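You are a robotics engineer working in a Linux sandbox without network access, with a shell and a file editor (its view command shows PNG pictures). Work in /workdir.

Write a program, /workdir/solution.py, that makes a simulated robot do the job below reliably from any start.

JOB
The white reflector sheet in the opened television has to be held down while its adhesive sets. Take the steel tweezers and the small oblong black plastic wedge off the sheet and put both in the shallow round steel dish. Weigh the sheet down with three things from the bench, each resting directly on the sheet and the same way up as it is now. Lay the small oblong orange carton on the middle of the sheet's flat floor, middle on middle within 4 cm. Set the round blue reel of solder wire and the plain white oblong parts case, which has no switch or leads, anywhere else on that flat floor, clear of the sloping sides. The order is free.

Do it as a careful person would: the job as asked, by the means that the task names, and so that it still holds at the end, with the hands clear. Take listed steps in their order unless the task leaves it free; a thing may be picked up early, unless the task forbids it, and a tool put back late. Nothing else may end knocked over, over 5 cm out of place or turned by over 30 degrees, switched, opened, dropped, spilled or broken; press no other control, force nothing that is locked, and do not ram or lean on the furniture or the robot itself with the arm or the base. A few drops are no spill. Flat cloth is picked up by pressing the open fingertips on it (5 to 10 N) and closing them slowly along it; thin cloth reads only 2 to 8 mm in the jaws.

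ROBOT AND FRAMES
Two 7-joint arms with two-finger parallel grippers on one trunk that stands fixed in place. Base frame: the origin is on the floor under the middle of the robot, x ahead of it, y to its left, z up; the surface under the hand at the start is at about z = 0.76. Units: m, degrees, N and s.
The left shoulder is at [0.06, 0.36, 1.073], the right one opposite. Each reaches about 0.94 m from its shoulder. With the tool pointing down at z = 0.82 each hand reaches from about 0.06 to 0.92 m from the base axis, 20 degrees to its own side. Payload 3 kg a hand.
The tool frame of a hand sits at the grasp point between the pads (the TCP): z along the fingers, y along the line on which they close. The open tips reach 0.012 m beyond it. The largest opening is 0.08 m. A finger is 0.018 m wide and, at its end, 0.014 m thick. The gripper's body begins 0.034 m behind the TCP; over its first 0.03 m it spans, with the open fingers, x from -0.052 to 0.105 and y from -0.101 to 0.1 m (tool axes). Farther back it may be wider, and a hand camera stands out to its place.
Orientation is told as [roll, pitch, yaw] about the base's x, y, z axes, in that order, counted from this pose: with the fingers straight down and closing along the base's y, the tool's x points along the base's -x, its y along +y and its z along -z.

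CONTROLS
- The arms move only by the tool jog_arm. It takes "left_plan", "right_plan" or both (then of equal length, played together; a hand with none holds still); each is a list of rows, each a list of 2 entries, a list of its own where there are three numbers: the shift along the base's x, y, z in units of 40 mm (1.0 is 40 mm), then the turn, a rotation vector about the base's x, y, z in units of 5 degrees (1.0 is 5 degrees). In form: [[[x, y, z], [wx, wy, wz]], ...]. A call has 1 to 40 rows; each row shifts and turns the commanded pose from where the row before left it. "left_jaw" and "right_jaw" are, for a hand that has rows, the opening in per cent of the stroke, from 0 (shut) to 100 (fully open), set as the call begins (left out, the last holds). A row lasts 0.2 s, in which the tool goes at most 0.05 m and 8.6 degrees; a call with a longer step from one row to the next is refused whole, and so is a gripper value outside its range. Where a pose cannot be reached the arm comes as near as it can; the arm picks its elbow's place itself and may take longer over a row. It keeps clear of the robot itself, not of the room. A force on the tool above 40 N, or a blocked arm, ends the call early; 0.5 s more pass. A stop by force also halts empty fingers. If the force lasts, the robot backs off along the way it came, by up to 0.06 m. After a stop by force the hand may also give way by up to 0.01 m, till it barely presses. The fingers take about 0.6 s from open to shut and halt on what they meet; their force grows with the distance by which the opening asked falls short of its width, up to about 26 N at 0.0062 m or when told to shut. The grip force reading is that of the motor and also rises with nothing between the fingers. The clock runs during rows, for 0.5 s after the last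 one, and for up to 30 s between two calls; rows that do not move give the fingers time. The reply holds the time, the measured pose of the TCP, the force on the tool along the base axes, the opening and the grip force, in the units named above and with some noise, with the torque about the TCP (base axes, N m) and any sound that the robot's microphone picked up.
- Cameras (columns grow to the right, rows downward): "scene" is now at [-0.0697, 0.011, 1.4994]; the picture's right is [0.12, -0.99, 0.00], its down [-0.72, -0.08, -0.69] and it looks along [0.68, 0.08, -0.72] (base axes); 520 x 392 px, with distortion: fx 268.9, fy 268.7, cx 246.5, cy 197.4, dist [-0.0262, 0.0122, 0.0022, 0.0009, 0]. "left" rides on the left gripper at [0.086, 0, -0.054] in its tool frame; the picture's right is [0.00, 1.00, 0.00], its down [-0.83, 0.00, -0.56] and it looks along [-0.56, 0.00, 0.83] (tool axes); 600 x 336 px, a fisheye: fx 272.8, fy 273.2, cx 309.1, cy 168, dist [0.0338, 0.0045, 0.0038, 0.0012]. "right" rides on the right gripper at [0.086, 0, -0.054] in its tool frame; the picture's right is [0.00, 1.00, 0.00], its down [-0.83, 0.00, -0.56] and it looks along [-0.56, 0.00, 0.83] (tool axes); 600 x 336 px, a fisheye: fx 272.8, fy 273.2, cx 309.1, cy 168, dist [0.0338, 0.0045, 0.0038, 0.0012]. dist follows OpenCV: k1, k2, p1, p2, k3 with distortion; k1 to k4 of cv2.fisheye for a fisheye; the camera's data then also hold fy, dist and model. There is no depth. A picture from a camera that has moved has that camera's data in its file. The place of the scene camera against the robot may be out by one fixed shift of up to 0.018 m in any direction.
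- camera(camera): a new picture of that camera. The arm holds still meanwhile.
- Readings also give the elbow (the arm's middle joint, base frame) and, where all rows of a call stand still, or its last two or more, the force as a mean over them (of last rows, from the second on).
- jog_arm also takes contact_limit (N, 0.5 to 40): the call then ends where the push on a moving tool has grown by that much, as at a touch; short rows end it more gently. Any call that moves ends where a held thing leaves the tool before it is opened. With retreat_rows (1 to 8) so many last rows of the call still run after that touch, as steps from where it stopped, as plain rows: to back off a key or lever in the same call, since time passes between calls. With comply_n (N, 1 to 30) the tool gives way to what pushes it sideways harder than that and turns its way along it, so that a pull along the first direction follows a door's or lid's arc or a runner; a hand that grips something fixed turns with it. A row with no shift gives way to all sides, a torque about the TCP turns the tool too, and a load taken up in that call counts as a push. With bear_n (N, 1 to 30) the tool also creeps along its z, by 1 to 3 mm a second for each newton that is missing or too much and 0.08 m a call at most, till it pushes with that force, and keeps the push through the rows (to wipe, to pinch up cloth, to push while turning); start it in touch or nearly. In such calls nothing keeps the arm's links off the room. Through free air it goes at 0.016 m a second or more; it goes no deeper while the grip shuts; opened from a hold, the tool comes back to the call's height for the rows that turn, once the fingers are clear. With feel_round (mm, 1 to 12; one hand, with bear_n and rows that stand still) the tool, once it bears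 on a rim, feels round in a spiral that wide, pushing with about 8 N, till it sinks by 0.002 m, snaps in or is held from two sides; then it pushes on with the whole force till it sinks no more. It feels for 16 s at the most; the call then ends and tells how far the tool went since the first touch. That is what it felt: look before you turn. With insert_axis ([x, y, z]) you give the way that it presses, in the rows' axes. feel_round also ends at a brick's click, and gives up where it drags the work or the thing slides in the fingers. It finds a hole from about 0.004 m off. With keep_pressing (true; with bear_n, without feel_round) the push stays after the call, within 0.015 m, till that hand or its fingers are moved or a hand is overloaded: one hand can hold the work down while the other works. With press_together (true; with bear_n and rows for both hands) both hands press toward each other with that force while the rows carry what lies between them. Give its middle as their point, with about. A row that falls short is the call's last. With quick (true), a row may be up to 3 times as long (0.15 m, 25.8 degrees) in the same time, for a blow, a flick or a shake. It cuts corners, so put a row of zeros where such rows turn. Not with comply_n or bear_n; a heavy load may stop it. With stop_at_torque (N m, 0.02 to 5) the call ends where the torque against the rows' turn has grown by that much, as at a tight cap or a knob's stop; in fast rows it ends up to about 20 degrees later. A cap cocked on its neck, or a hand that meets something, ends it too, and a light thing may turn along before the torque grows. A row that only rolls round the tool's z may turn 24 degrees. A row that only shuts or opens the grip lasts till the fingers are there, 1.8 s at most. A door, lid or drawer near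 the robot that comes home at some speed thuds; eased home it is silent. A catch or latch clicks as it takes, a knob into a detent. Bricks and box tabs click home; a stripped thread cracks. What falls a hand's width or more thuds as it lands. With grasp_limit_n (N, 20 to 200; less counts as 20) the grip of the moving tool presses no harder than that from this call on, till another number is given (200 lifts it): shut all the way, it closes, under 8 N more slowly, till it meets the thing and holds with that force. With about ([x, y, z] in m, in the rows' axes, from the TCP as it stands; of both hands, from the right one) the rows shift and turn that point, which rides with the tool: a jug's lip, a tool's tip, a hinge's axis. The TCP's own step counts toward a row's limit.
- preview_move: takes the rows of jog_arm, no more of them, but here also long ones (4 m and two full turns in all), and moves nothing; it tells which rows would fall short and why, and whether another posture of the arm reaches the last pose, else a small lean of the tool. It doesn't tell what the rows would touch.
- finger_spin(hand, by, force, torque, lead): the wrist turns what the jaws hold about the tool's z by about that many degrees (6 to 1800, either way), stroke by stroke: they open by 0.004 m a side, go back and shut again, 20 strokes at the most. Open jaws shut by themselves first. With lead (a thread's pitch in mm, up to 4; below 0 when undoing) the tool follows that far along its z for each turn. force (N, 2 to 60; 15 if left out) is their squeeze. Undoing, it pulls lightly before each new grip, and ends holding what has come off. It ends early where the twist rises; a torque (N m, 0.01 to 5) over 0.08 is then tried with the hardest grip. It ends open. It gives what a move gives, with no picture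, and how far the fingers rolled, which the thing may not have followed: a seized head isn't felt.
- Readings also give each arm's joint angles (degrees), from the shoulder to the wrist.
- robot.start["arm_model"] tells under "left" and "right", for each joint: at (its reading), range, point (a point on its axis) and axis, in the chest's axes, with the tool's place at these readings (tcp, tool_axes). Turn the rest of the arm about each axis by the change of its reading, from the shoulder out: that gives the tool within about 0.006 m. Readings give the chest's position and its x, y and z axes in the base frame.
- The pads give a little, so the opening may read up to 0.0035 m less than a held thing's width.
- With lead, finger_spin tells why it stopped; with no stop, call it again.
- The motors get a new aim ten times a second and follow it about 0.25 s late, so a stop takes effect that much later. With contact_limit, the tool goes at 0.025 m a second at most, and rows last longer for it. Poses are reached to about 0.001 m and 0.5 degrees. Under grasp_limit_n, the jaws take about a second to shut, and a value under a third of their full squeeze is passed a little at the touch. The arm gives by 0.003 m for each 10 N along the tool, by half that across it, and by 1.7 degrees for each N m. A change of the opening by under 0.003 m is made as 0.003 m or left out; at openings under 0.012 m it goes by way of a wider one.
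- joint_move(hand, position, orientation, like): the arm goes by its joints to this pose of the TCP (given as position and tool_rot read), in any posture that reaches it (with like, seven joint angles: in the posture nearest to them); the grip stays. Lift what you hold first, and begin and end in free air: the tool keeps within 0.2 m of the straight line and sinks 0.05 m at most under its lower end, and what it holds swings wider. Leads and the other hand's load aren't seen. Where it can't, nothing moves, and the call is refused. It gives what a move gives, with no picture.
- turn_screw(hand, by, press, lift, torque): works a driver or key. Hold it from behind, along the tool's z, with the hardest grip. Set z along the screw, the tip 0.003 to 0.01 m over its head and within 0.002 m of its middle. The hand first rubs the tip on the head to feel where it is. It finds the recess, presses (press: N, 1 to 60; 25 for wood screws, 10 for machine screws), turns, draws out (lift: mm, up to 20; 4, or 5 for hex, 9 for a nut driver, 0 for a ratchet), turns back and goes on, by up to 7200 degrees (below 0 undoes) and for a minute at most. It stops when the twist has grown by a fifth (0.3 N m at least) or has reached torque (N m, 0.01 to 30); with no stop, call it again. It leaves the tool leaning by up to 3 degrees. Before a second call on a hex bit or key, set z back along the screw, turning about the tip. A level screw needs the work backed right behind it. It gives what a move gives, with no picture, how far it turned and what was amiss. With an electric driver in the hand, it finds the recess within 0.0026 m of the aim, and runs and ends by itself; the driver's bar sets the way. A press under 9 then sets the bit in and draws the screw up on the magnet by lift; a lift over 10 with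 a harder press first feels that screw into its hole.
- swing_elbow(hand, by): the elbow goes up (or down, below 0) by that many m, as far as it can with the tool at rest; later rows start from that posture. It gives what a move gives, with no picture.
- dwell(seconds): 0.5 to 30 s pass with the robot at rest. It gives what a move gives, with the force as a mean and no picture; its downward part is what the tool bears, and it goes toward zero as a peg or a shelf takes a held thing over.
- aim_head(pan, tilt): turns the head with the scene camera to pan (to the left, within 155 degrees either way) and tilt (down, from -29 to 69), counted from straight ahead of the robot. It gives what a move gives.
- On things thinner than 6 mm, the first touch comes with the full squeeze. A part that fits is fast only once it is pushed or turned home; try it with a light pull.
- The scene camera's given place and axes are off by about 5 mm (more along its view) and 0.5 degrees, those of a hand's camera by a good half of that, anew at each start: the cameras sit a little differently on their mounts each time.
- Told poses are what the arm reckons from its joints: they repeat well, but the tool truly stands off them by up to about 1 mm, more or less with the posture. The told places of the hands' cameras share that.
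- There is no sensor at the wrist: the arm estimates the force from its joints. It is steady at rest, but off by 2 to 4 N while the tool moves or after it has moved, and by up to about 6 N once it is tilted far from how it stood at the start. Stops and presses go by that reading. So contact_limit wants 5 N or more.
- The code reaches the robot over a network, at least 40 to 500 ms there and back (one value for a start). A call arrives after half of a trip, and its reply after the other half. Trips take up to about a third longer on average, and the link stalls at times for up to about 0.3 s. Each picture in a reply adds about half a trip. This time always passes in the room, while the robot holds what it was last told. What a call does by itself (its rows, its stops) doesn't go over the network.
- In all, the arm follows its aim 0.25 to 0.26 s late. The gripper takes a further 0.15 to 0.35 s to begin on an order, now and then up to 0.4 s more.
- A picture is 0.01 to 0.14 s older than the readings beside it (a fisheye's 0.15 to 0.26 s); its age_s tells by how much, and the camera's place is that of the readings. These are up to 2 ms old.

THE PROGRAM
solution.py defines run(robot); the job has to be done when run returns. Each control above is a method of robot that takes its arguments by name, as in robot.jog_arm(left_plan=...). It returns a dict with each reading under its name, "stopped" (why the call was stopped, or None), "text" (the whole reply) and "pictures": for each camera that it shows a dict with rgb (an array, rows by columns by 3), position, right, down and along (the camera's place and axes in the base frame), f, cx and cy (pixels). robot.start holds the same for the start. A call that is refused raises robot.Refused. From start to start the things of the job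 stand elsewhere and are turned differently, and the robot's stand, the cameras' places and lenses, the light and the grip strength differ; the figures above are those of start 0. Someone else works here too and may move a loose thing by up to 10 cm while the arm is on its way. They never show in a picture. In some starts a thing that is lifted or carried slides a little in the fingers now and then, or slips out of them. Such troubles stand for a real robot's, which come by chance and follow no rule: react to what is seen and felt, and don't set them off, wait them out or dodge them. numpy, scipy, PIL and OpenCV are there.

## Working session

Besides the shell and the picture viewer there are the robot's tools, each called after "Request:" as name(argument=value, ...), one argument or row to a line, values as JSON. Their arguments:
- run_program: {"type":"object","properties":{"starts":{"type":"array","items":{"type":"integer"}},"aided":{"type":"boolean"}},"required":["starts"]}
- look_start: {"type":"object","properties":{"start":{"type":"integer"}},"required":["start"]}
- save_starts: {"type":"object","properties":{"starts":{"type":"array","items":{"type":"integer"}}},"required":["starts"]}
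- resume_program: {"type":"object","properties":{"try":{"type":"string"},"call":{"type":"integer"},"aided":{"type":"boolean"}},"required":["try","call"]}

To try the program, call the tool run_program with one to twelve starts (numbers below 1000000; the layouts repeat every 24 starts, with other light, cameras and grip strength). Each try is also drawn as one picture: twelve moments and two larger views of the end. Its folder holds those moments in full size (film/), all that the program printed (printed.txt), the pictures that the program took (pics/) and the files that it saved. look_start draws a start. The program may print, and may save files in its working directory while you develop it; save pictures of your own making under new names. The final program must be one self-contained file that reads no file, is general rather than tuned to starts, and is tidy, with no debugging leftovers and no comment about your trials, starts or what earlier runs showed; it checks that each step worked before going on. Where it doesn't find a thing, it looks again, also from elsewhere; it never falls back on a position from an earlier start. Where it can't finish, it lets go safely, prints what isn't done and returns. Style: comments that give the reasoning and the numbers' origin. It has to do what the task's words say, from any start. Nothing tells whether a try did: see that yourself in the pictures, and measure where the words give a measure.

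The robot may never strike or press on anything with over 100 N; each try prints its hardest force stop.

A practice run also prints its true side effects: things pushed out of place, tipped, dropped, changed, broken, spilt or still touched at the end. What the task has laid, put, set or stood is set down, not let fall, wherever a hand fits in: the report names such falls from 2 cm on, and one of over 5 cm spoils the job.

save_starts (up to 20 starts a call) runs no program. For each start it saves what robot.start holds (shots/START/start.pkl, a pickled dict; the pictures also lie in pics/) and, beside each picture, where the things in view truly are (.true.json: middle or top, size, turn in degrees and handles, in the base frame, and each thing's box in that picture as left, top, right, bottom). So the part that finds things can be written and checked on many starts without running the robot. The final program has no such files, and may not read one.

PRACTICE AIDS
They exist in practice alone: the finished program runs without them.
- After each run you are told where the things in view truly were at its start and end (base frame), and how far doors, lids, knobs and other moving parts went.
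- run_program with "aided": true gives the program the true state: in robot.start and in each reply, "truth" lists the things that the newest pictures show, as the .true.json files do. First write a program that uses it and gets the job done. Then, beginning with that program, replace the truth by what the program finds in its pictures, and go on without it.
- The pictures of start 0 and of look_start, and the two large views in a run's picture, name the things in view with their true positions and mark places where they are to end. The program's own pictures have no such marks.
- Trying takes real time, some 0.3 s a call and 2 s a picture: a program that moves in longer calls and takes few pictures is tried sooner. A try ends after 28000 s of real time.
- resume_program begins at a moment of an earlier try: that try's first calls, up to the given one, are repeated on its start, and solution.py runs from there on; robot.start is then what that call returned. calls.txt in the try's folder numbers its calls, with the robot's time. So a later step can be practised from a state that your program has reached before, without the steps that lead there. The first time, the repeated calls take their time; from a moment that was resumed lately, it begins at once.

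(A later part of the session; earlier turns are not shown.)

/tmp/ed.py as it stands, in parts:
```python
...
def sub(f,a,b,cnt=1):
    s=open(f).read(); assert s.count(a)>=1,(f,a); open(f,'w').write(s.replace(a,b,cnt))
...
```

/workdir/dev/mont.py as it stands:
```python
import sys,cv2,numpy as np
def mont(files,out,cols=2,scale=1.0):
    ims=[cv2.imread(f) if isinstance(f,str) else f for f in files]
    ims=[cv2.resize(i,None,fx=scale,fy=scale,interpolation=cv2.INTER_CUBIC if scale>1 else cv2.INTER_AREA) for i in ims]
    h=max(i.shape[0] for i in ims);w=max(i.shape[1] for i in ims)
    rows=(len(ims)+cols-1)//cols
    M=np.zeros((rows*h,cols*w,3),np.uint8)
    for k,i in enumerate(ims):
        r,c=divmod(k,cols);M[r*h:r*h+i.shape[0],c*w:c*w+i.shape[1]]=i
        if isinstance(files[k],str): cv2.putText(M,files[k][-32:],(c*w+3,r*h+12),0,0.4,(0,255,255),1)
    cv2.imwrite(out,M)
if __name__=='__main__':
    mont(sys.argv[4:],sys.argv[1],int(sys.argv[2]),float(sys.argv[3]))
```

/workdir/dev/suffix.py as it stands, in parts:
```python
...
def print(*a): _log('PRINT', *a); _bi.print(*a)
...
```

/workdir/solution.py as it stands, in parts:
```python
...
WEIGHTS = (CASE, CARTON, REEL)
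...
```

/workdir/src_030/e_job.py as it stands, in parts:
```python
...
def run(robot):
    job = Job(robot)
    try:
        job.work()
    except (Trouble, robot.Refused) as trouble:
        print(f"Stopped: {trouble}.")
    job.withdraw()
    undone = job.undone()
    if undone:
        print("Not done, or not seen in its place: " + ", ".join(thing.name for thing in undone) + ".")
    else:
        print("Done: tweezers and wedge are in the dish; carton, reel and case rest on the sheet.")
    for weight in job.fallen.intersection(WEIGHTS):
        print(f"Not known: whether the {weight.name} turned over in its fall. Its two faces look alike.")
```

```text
Done: tweezers and wedge are in the dish; carton, reel and case rest on the sheet.

start 103: the program ran to its end; ended at 282 s after 180 calls; force stops 0; side effects: none; picture: runs/030_start103/film.png
truly, at the start (base frame, m): steel tweezers middle [0.489, 0.192, 0.773], turned -4.0 degrees; steel screw dish middle [0.536, -0.184, 0.774], turned 38.0 degrees; black plastic wedge middle [0.498, 0.08, 0.777], turned -91.0 degrees; orange carton middle [0.827, 0.013, 0.775], turned -154.0 degrees; backlight pan of the television top [0.495, 0.3, 0.773], turned -90.0 degrees; white parts case middle [0.4, -0.226, 0.777], turned -82.0 degrees; reel of solder wire middle [0.428, -0.354, 0.773], turned 109.0 degrees; red probe of the LED tester middle [0.65, -0.173, 0.766], turned -98.0 degrees; black probe of the LED tester middle [0.68, -0.173, 0.766], turned -98.0 degrees; heart pattern blanket middle [0.685, 0.193, 0.761], its own corners [[0.31, 0.683, 0.761], [0.31, -0.265, 0.761], [1.06, -0.265, 0.761], [1.06, 0.532, 0.761]], 100% lying open; black lead of the LED tester middle [0.691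, 0.279, 0.764]; red lead of the LED tester middle [0.681, 0.294, 0.764]; sprung leg of the steel tweezers middle [0.488, 0.192, 0.776], turned to 3.4 degrees (shut 0.0, open 4.0); white reflector sheet middle [0.501, 0.299, 0.782], its own corners [[0.301, 0.648, 0.809], [0.301, -0.048, 0.809], [0.702, -0.048, 0.808], [0.702, 0.648, 0.808]], 100% lying open; opened television middle [0.5, 0.298, 0.788], turned -90.0 degrees; black stand foot of the television middle [0.764, 0.429, 0.768], turned -164.0 degrees
truly, at the end (base frame, m): steel tweezers middle [0.527, -0.209, 0.781], turned -90.0 degrees; steel screw dish middle [0.536, -0.185, 0.774], turned 38.0 degrees; black plastic wedge middle [0.546, -0.184, 0.77], turned -91.0 degrees; orange carton middle [0.494, 0.307, 0.785], turned -91.0 degrees; backlight pan of the television top [0.495, 0.3, 0.773], turned -90.0 degrees; white parts case middle [0.496, 0.486, 0.786], turned -91.0 degrees; reel of solder wire middle [0.493, 0.092, 0.785], turned 154.0 degrees; red lead of the multimeter middle [0.489, 0.689, 0.758]; black lead of the multimeter middle [0.449, 0.688, 0.746]; white diffuser plate middle [0.685, -0.595, 0.761], turned 0.0 degrees; white reflector sheet middle [0.502, 0.299, 0.782], its own corners [[0.301, 0.647, 0.809], [0.302, -0.048, 0.808], [0.703, -0.047, 0.81], [0.702, 0.648, 0.808]], 100% lying open; opened television middle [0.5, 0.298, 0.788], turned -90.0 degrees
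truly, parts that move: sprung leg of the steel tweezers turns from 0 (shut) to 4 (open) degrees: 3.4 at the start, 3.1 to 3.6 on the way, 3.4 at the end; top drawer of the chest slides from 0 (shut) to 380 (open) mm: 0 at the start, 0 to 0 on the way, 0 at the end; second drawer of the chest slides from 0 (shut) to 380 (open) mm: 0 at the start, 0 to 0 on the way, 0 at the end
Done: tweezers and wedge are in the dish; carton, reel and case rest on the sheet.

start 104: the program ran to its end; ended at 260 s after 164 calls; force stops 0; side effects: none; picture: runs/030_start104/film.png
truly, at the start (base frame, m): steel tweezers middle [0.389, 0.242, 0.773], turned -4.0 degrees; steel screw dish middle [0.45, -0.1, 0.774], turned -90.0 degrees; black plastic wedge middle [0.398, 0.13, 0.777], turned -90.0 degrees; orange carton middle [0.772, 0.296, 0.775], turned 162.0 degrees; backlight pan of the television top [0.395, 0.35, 0.773], turned -90.0 degrees; white parts case middle [0.338, -0.092, 0.777], turned 101.0 degrees; reel of solder wire middle [0.399, -0.283, 0.773], turned 135.0 degrees; white reflector sheet middle [0.401, 0.349, 0.782], its own corners [[0.201, 0.698, 0.809], [0.201, 0.002, 0.809], [0.602, 0.002, 0.808], [0.602, 0.698, 0.808]], 100% lying open; red lead of the LED tester middle [0.581, 0.344, 0.764]; opened television middle [0.4, 0.348, 0.788], turned -90.0 degrees; black lead of the LED tester middle [0.591, 0.329, 0.764]; black stand foot of the television middle [0.664, 0.479, 0.768], turned -164.0 degrees; heart pattern blanket middle [0.585, 0.243, 0.761], its own corners [[0.21, 0.733, 0.761], [0.21, -0.215, 0.761], [0.96, -0.215, 0.761], [0.96, 0.582, 0.761]], 100% lying open; sprung leg of the steel tweezers middle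 [0.388, 0.242, 0.776], turned to 3.4 degrees (shut 0.0, open 4.0); red probe of the LED tester middle [0.55, -0.122, 0.766], turned -98.0 degrees; black probe of the LED tester middle [0.58, -0.122, 0.766], turned -98.0 degrees
truly, at the end (base frame, m): steel tweezers middle [0.458, -0.123, 0.781], turned -90.0 degrees; steel screw dish middle [0.451, -0.099, 0.774], turned -90.0 degrees; black plastic wedge middle [0.439, -0.101, 0.77], turned -90.0 degrees; orange carton middle [0.392, 0.349, 0.785], turned 90.0 degrees; backlight pan of the television top [0.395, 0.35, 0.773], turned -90.0 degrees; white parts case middle [0.392, 0.529, 0.786], turned 90.0 degrees; reel of solder wire middle [0.392, 0.137, 0.785], turned 165.0 degrees; red lead of the multimeter middle [0.389, 0.739, 0.758]; white diffuser plate middle [0.585, -0.545, 0.761], turned 0.0 degrees; black lead of the multimeter middle [0.349, 0.738, 0.746]; white reflector sheet middle [0.401, 0.348, 0.782], its own corners [[0.201, 0.697, 0.809], [0.201, 0.001, 0.808], [0.602, 0.001, 0.808], [0.602, 0.697, 0.809]], 100% lying open; opened television middle [0.4, 0.348, 0.788], turned -90.0 degrees; LED strip tester middle [0.682, 0.683, 0.78], turned -92.0 degrees; black stand foot of the television middle [0.664, 0.479, 0.768], turned -164.0 degrees; red lead of the LED tester middle [0.581, 0.344, 0.764]
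truly, parts that move: sprung leg of the steel tweezers turns from 0 (shut) to 4 (open) degrees: 3.4 at the start, 3.4 to 3.6 on the way, 3.4 at the end; red rocker switch of the LED tester turns from -12 (shut) to 12 (open) degrees: -12 at the start, -12 to -12 on the way, -12 at the end; top drawer of the chest slides from 0 (shut) to 380 (open) mm: 0 at the start, 0 to 0 on the way, 0 at the end
Done: tweezers and wedge are in the dish; carton, reel and case rest on the sheet.

start 105: the program ran to its end; ended at 306 s after 196 calls; force stops 0; side effects: none; picture: runs/030_start105/film.png
truly, at the start (base frame, m): steel tweezers middle [0.439, 0.242, 0.773], turned -4.0 degrees; steel screw dish middle [0.452, -0.17, 0.774], turned -129.0 degrees; black plastic wedge middle [0.447, 0.131, 0.777], turned -88.0 degrees; orange carton middle [0.909, 0.193, 0.775], turned -76.0 degrees; backlight pan of the television top [0.445, 0.35, 0.773], turned -90.0 degrees; white parts case middle [0.283, -0.164, 0.777], turned 64.0 degrees; reel of solder wire middle [0.37, -0.298, 0.773], turned -94.0 degrees; black probe of the LED tester middle [0.63, -0.123, 0.766], turned -98.0 degrees; red probe of the LED tester middle [0.6, -0.123, 0.766], turned -98.0 degrees; white reflector sheet middle [0.451, 0.349, 0.782], its own corners [[0.251, 0.698, 0.809], [0.251, 0.002, 0.809], [0.652, 0.002, 0.808], [0.652, 0.698, 0.808]], 100% lying open; sprung leg of the steel tweezers middle [0.438, 0.242, 0.776], turned to 3.4 degrees (shut 0.0, open 4.0); opened television middle [0.45, 0.348, 0.788], turned -90.0 degrees; heart pattern blanket middle [0.635, 0.243, 0.761], its own corners [[0.26, 0.733, 0.761], [0.26, -0.215, 0.761], [1.01, -0.215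, 0.761], [1.01, 0.582, 0.761]], 100% lying open; black lead of the LED tester middle [0.641, 0.329, 0.764]; red lead of the LED tester middle [0.631, 0.344, 0.764]; black stand foot of the television middle [0.714, 0.479, 0.768], turned -164.0 degrees
truly, at the end (base frame, m): steel tweezers middle [0.444, -0.194, 0.781], turned -90.0 degrees; steel screw dish middle [0.452, -0.17, 0.774], turned -130.0 degrees; black plastic wedge middle [0.464, -0.172, 0.771], turned -90.0 degrees; orange carton middle [0.443, 0.352, 0.785], turned -90.0 degrees; backlight pan of the television top [0.445, 0.35, 0.773], turned -90.0 degrees; white parts case middle [0.443, 0.531, 0.786], turned 90.0 degrees; reel of solder wire middle [0.444, 0.14, 0.785], turned -64.0 degrees; red lead of the multimeter middle [0.439, 0.739, 0.758]; black lead of the multimeter middle [0.399, 0.738, 0.746]; white diffuser plate middle [0.635, -0.545, 0.761], turned 0.0 degrees; white reflector sheet middle [0.452, 0.349, 0.782], its own corners [[0.251, 0.698, 0.809], [0.251, 0.002, 0.808], [0.652, 0.003, 0.809], [0.652, 0.698, 0.809]], 100% lying open; opened television middle [0.45, 0.348, 0.788], turned -90.0 degrees; LED strip tester middle [0.732, 0.683, 0.78], turned -92.0 degrees; black stand foot of the television middle [0.714, 0.479, 0.768], turned -164.0 degrees
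truly, parts that move: sprung leg of the steel tweezers turns from 0 (shut) to 4 (open) degrees: 3.4 at the start, 3.4 to 3.6 on the way, 3.4 at the end; red rocker switch of the LED tester turns from -12 (shut) to 12 (open) degrees: -12 at the start, -12 to -12 on the way, -12 at the end; top drawer of the chest slides from 0 (shut) to 380 (open) mm: 0 at the start, 0 to 0 on the way, 0 at the end; second drawer of the chest slides from 0 (shut) to 380 (open) mm: 0 at the start, 0 to 0 on the way, 0 at the end
Note: the orange carton slipped out of the fingers.
Done: tweezers and wedge are in the dish; carton, reel and case rest on the sheet.
Not known: whether the orange carton turned over in its fall. Its two faces look alike.

start 106: the program ran to its end; ended at 287 s after 162 calls; force stops 0; side effects: none; picture: runs/030_start106/film.png
truly, at the start (base frame, m): steel tweezers middle [0.389, 0.242, 0.773], turned -4.0 degrees; steel screw dish middle [0.452, -0.173, 0.774], turned -97.0 degrees; black plastic wedge middle [0.398, 0.13, 0.777], turned -81.0 degrees; orange carton middle [0.764, 0.333, 0.775], turned -9.0 degrees; backlight pan of the television top [0.395, 0.35, 0.773], turned -90.0 degrees; white parts case middle [0.251, -0.154, 0.777], turned 142.0 degrees; reel of solder wire middle [0.312, -0.255, 0.773], turned 85.0 degrees; black lead of the LED tester middle [0.591, 0.329, 0.764]; red lead of the LED tester middle [0.581, 0.344, 0.764]; red probe of the LED tester middle [0.55, -0.123, 0.766], turned -98.0 degrees; black probe of the LED tester middle [0.58, -0.123, 0.766], turned -98.0 degrees; heart pattern blanket middle [0.585, 0.243, 0.761], its own corners [[0.21, 0.733, 0.761], [0.21, -0.215, 0.761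], [0.96, -0.215, 0.761], [0.96, 0.582, 0.761]], 100% lying open; black stand foot of the television middle [0.664, 0.479, 0.768], turned -164.0 degrees; white reflector sheet middle [0.401, 0.349, 0.782], its own corners [[0.201, 0.698, 0.809], [0.201, 0.002, 0.809], [0.602, 0.002, 0.808], [0.602, 0.698, 0.808]], 100% lying open; opened television middle [0.4, 0.348, 0.788], turned -90.0 degrees; sprung leg of the steel tweezers middle [0.388, 0.242, 0.776], turned to 3.4 degrees (shut 0.0, open 4.0)
truly, at the end (base frame, m): steel tweezers middle [0.449, -0.194, 0.781], turned -84.0 degrees; steel screw dish middle [0.452, -0.171, 0.774], turned -96.0 degrees; black plastic wedge middle [0.461, -0.17, 0.77], turned -80.0 degrees; orange carton middle [0.392, 0.348, 0.785], turned -90.0 degrees; backlight pan of the television top [0.395, 0.35, 0.773], turned -90.0 degrees; white parts case middle [0.392, 0.526, 0.786], turned 90.0 degrees; reel of solder wire middle [0.394, 0.136, 0.785], turned 116.0 degrees; red lead of the multimeter middle [0.389, 0.739, 0.758]; white diffuser plate middle [0.585, -0.545, 0.761], turned 0.0 degrees; black lead of the multimeter middle [0.349, 0.738, 0.746]; white reflector sheet middle [0.401, 0.348, 0.782], its own corners [[0.201, 0.697, 0.808], [0.2, 0.001, 0.809], [0.6, 0.0, 0.808], [0.602, 0.696, 0.809]], 100% lying open; opened television middle [0.4, 0.348, 0.788], turned -90.0 degrees; LED strip tester middle [0.682, 0.683, 0.78], turned -92.0 degrees; black stand foot of the television middle [0.664, 0.479, 0.768], turned -164.0 degrees; red lead of the LED tester middle [0.581, 0.344, 0.764]
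truly, parts that move: sprung leg of the steel tweezers turns from 0 (shut) to 4 (open) degrees: 3.4 at the start, 3.3 to 3.6 on the way, 3.4 at the end; red rocker switch of the LED tester turns from -12 (shut) to 12 (open) degrees: -12 at the start, -12 to -12 on the way, -12 at the end; top drawer of the chest slides from 0 (shut) to 380 (open) mm: 0 at the start, 0 to 0 on the way, 0 at the end
Done: tweezers and wedge are in the dish; carton, reel and case rest on the sheet.

start 107: the program ran to its end; ended at 278 s after 188 calls; force stops 0; side effects: none; picture: runs/030_start107/film.png
truly, at the start (base frame, m): steel tweezers middle [0.439, 0.242, 0.773], turned -4.0 degrees; steel screw dish middle [0.471, -0.104, 0.774], turned -71.0 degrees; black plastic wedge middle [0.448, 0.13, 0.777], turned -90.0 degrees; orange carton middle [0.918, 0.084, 0.775], turned -105.0 degrees; backlight pan of the television top [0.445, 0.35, 0.773], turned -90.0 degrees; white parts case middle [0.297, -0.106, 0.777], turned -37.0 degrees; reel of solder wire middle [0.479, -0.278, 0.773], turned -160.0 degrees; red probe of the LED tester middle [0.6, -0.122, 0.766], turned -98.0 degrees; black probe of the LED tester middle [0.63, -0.122, 0.766], turned -98.0 degrees; sprung leg of the steel tweezers middle [0.438, 0.242, 0.776], turned to 3.4 degrees (shut 0.0, open 4.0); white reflector sheet middle [0.451, 0.349, 0.782], its own corners [[0.251, 0.698, 0.809], [0.251, 0.002, 0.809], [0.652, 0.002, 0.808], [0.652, 0.698, 0.808]], 100% lying open; opened television middle [0.45, 0.348, 0.788], turned -90.0 degrees; heart pattern blanket middle [0.635, 0.243, 0.761], its own corners [[0.26, 0.733, 0.761], [0.26, -0.215, 0.761], [1.01,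 -0.215, 0.761], [1.01, 0.582, 0.761]], 100% lying open; red lead of the LED tester middle [0.631, 0.344, 0.764]; black lead of the LED tester middle [0.641, 0.329, 0.764]
truly, at the end (base frame, m): steel tweezers middle [0.473, -0.126, 0.781], turned -84.0 degrees; steel screw dish middle [0.471, -0.104, 0.774], turned -71.0 degrees; black plastic wedge middle [0.46, -0.107, 0.77], turned -91.0 degrees; orange carton middle [0.446, 0.352, 0.785], turned -90.0 degrees; backlight pan of the television top [0.445, 0.35, 0.773], turned -90.0 degrees; white parts case middle [0.45, 0.533, 0.786], turned -90.0 degrees; reel of solder wire middle [0.445, 0.139, 0.785], turned -131.0 degrees; red lead of the multimeter middle [0.439, 0.739, 0.758]; black lead of the multimeter middle [0.399, 0.738, 0.746]; white diffuser plate middle [0.635, -0.545, 0.761], turned 0.0 degrees; white reflector sheet middle [0.451, 0.348, 0.782], its own corners [[0.251, 0.697, 0.809], [0.251, 0.001, 0.809], [0.652, 0.001, 0.808], [0.652, 0.697, 0.808]], 100% lying open; opened television middle [0.45, 0.348, 0.788], turned -90.0 degrees; LED strip tester middle [0.732, 0.683, 0.78], turned -92.0 degrees; black stand foot of the television middle [0.714, 0.479, 0.768], turned -164.0 degrees
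truly, parts that move: sprung leg of the steel tweezers turns from 0 (shut) to 4 (open) degrees: 3.4 at the start, 3.4 to 3.6 on the way, 3.4 at the end; red rocker switch of the LED tester turns from -12 (shut) to 12 (open) degrees: -12 at the start, -12 to -12 on the way, -12 at the end; top drawer of the chest slides from 0 (shut) to 380 (open) mm: 0 at the start, 0 to 0 on the way, 0 at the end; second drawer of the chest slides from 0 (shut) to 380 (open) mm: 0 at the start, 0 to 0 on the way, 0 at the end
Done: tweezers and wedge are in the dish; carton, reel and case rest on the sheet.
```

```bash
cd /workdir && cat dev/ends.py && python3 dev/ends.py runs/030*
```

```text
import sys,glob,cv2; sys.path.insert(0,'dev')
from mont import mont
ims=[]
for d in sys.argv[1:]:
    f=sorted(glob.glob(d+'/pics/*.png'))
    for x in (f[-4],f[-2]):
        im=cv2.imread(x); cv2.putText(im,d.split('start')[1],(40,30),0,1,(0,255,255),2); ims.append(im)
mont(ims,'/tmp/m.png',4,0.7)
```

View /tmp/m.png

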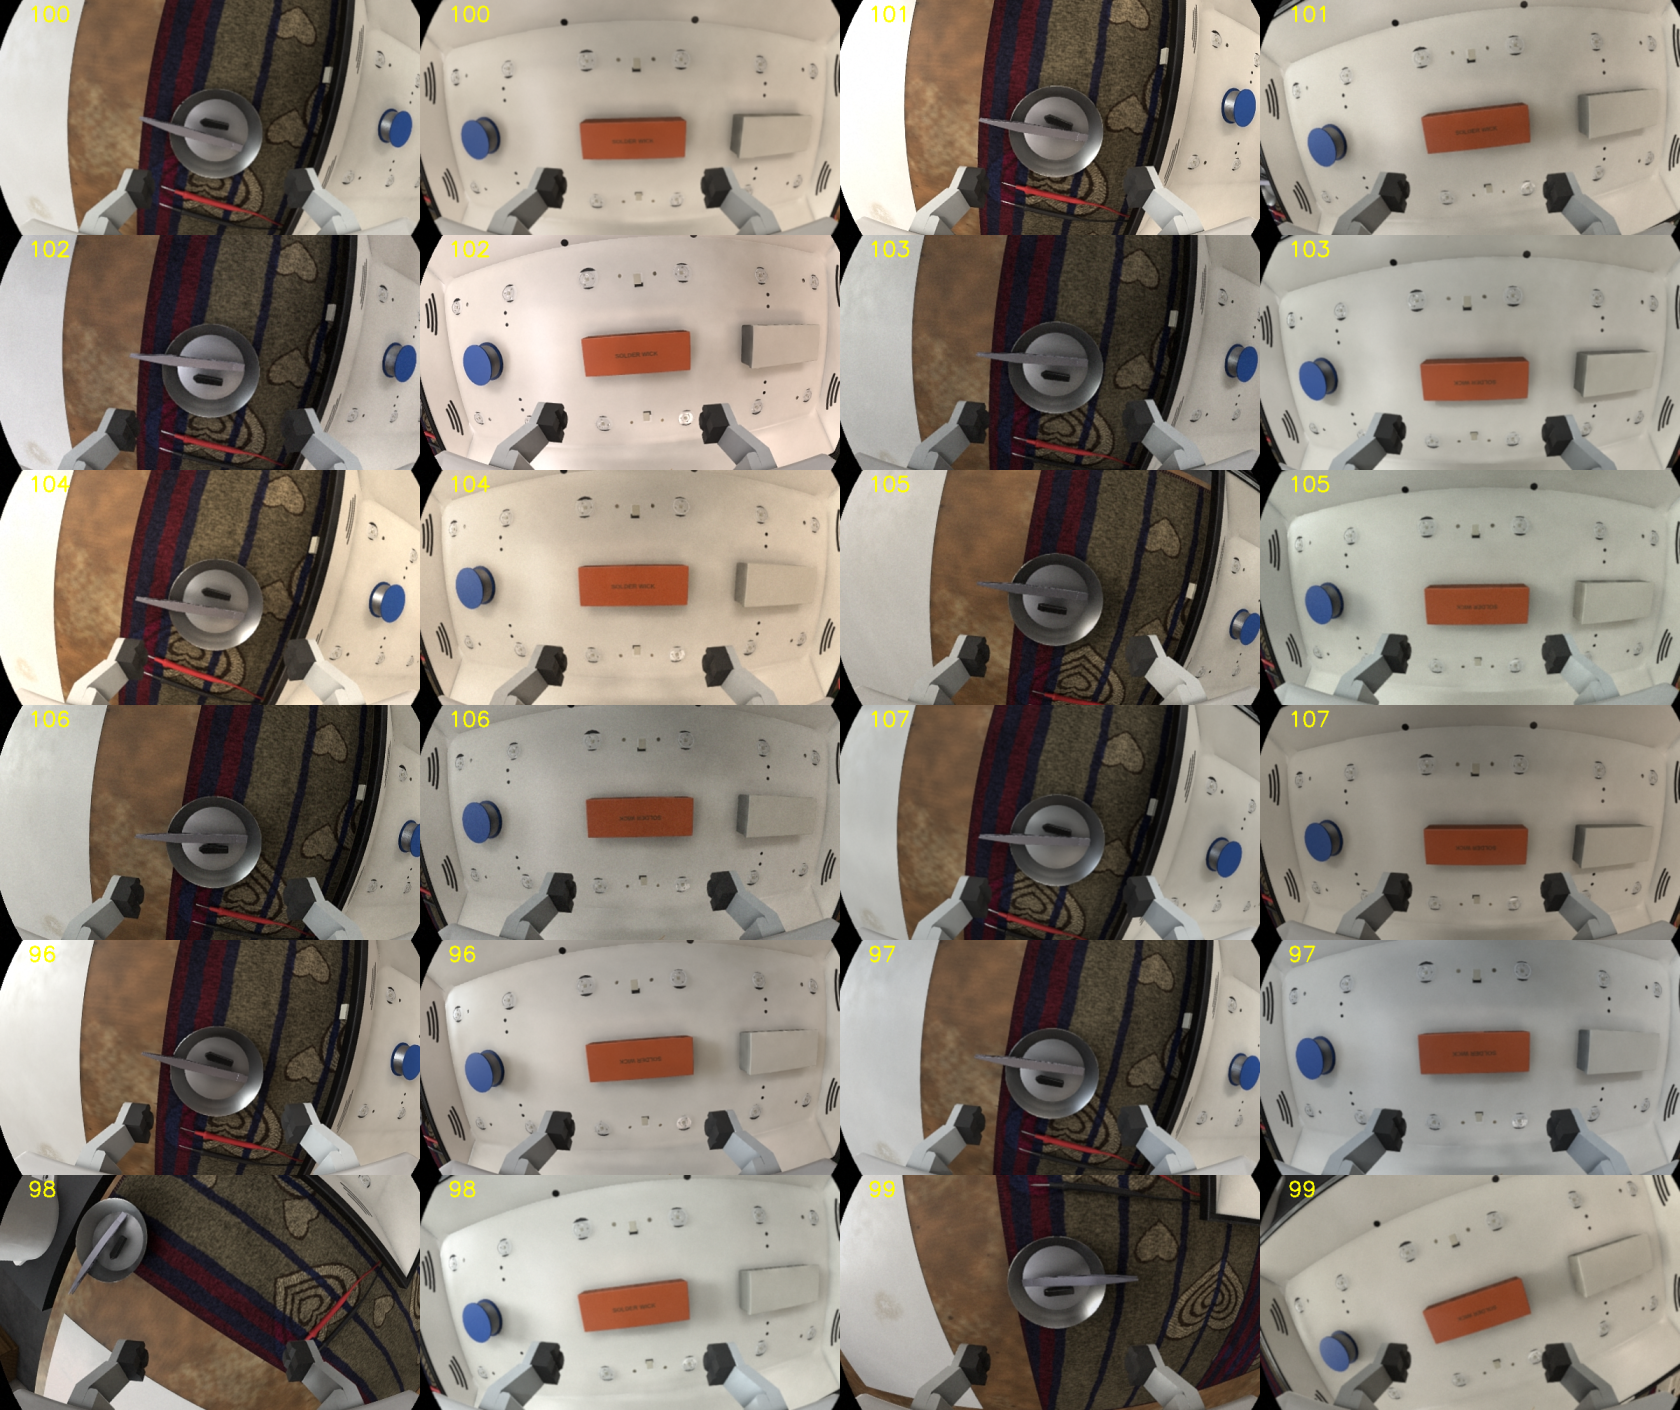

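```bash
cd /workdir && python3 - <<'E'
import sys; sys.path.insert(0,'dev')
from ed import *
sub('src/e_job.py','''    for weight in job.fallen.intersection(WEIGHTS):
        print(f"Not known: whether the {weight.name} turned over in its fall. Its two faces look alike.")
''','''    for weight in job.fallen.intersection(WEIGHTS):     # outline and colour do not tell top from underside
        print(f"Not checked: whether the {weight.name} turned upside down in its fall.")
''')
E
python3 build.py final && diff solution.py solution_v2.py; awk 'length>120{print FNR}' solution.py; python3 -c "import solution" && cp solution.py solution_v3.py && md5sum solution.py
```

```text
1771,1772c1771,1772
<     for weight in job.fallen.intersection(WEIGHTS):     # outline and colour do not tell top from underside
<         print(f"Not checked: whether the {weight.name} turned upside down in its fall.")
---
>     for weight in job.fallen.intersection(WEIGHTS):
>         print(f"Not known: whether the {weight.name} turned over in its fall. Its two faces look alike.")
e3803ac6198b26a2a902971ec0fc8fb8  solution.py
```

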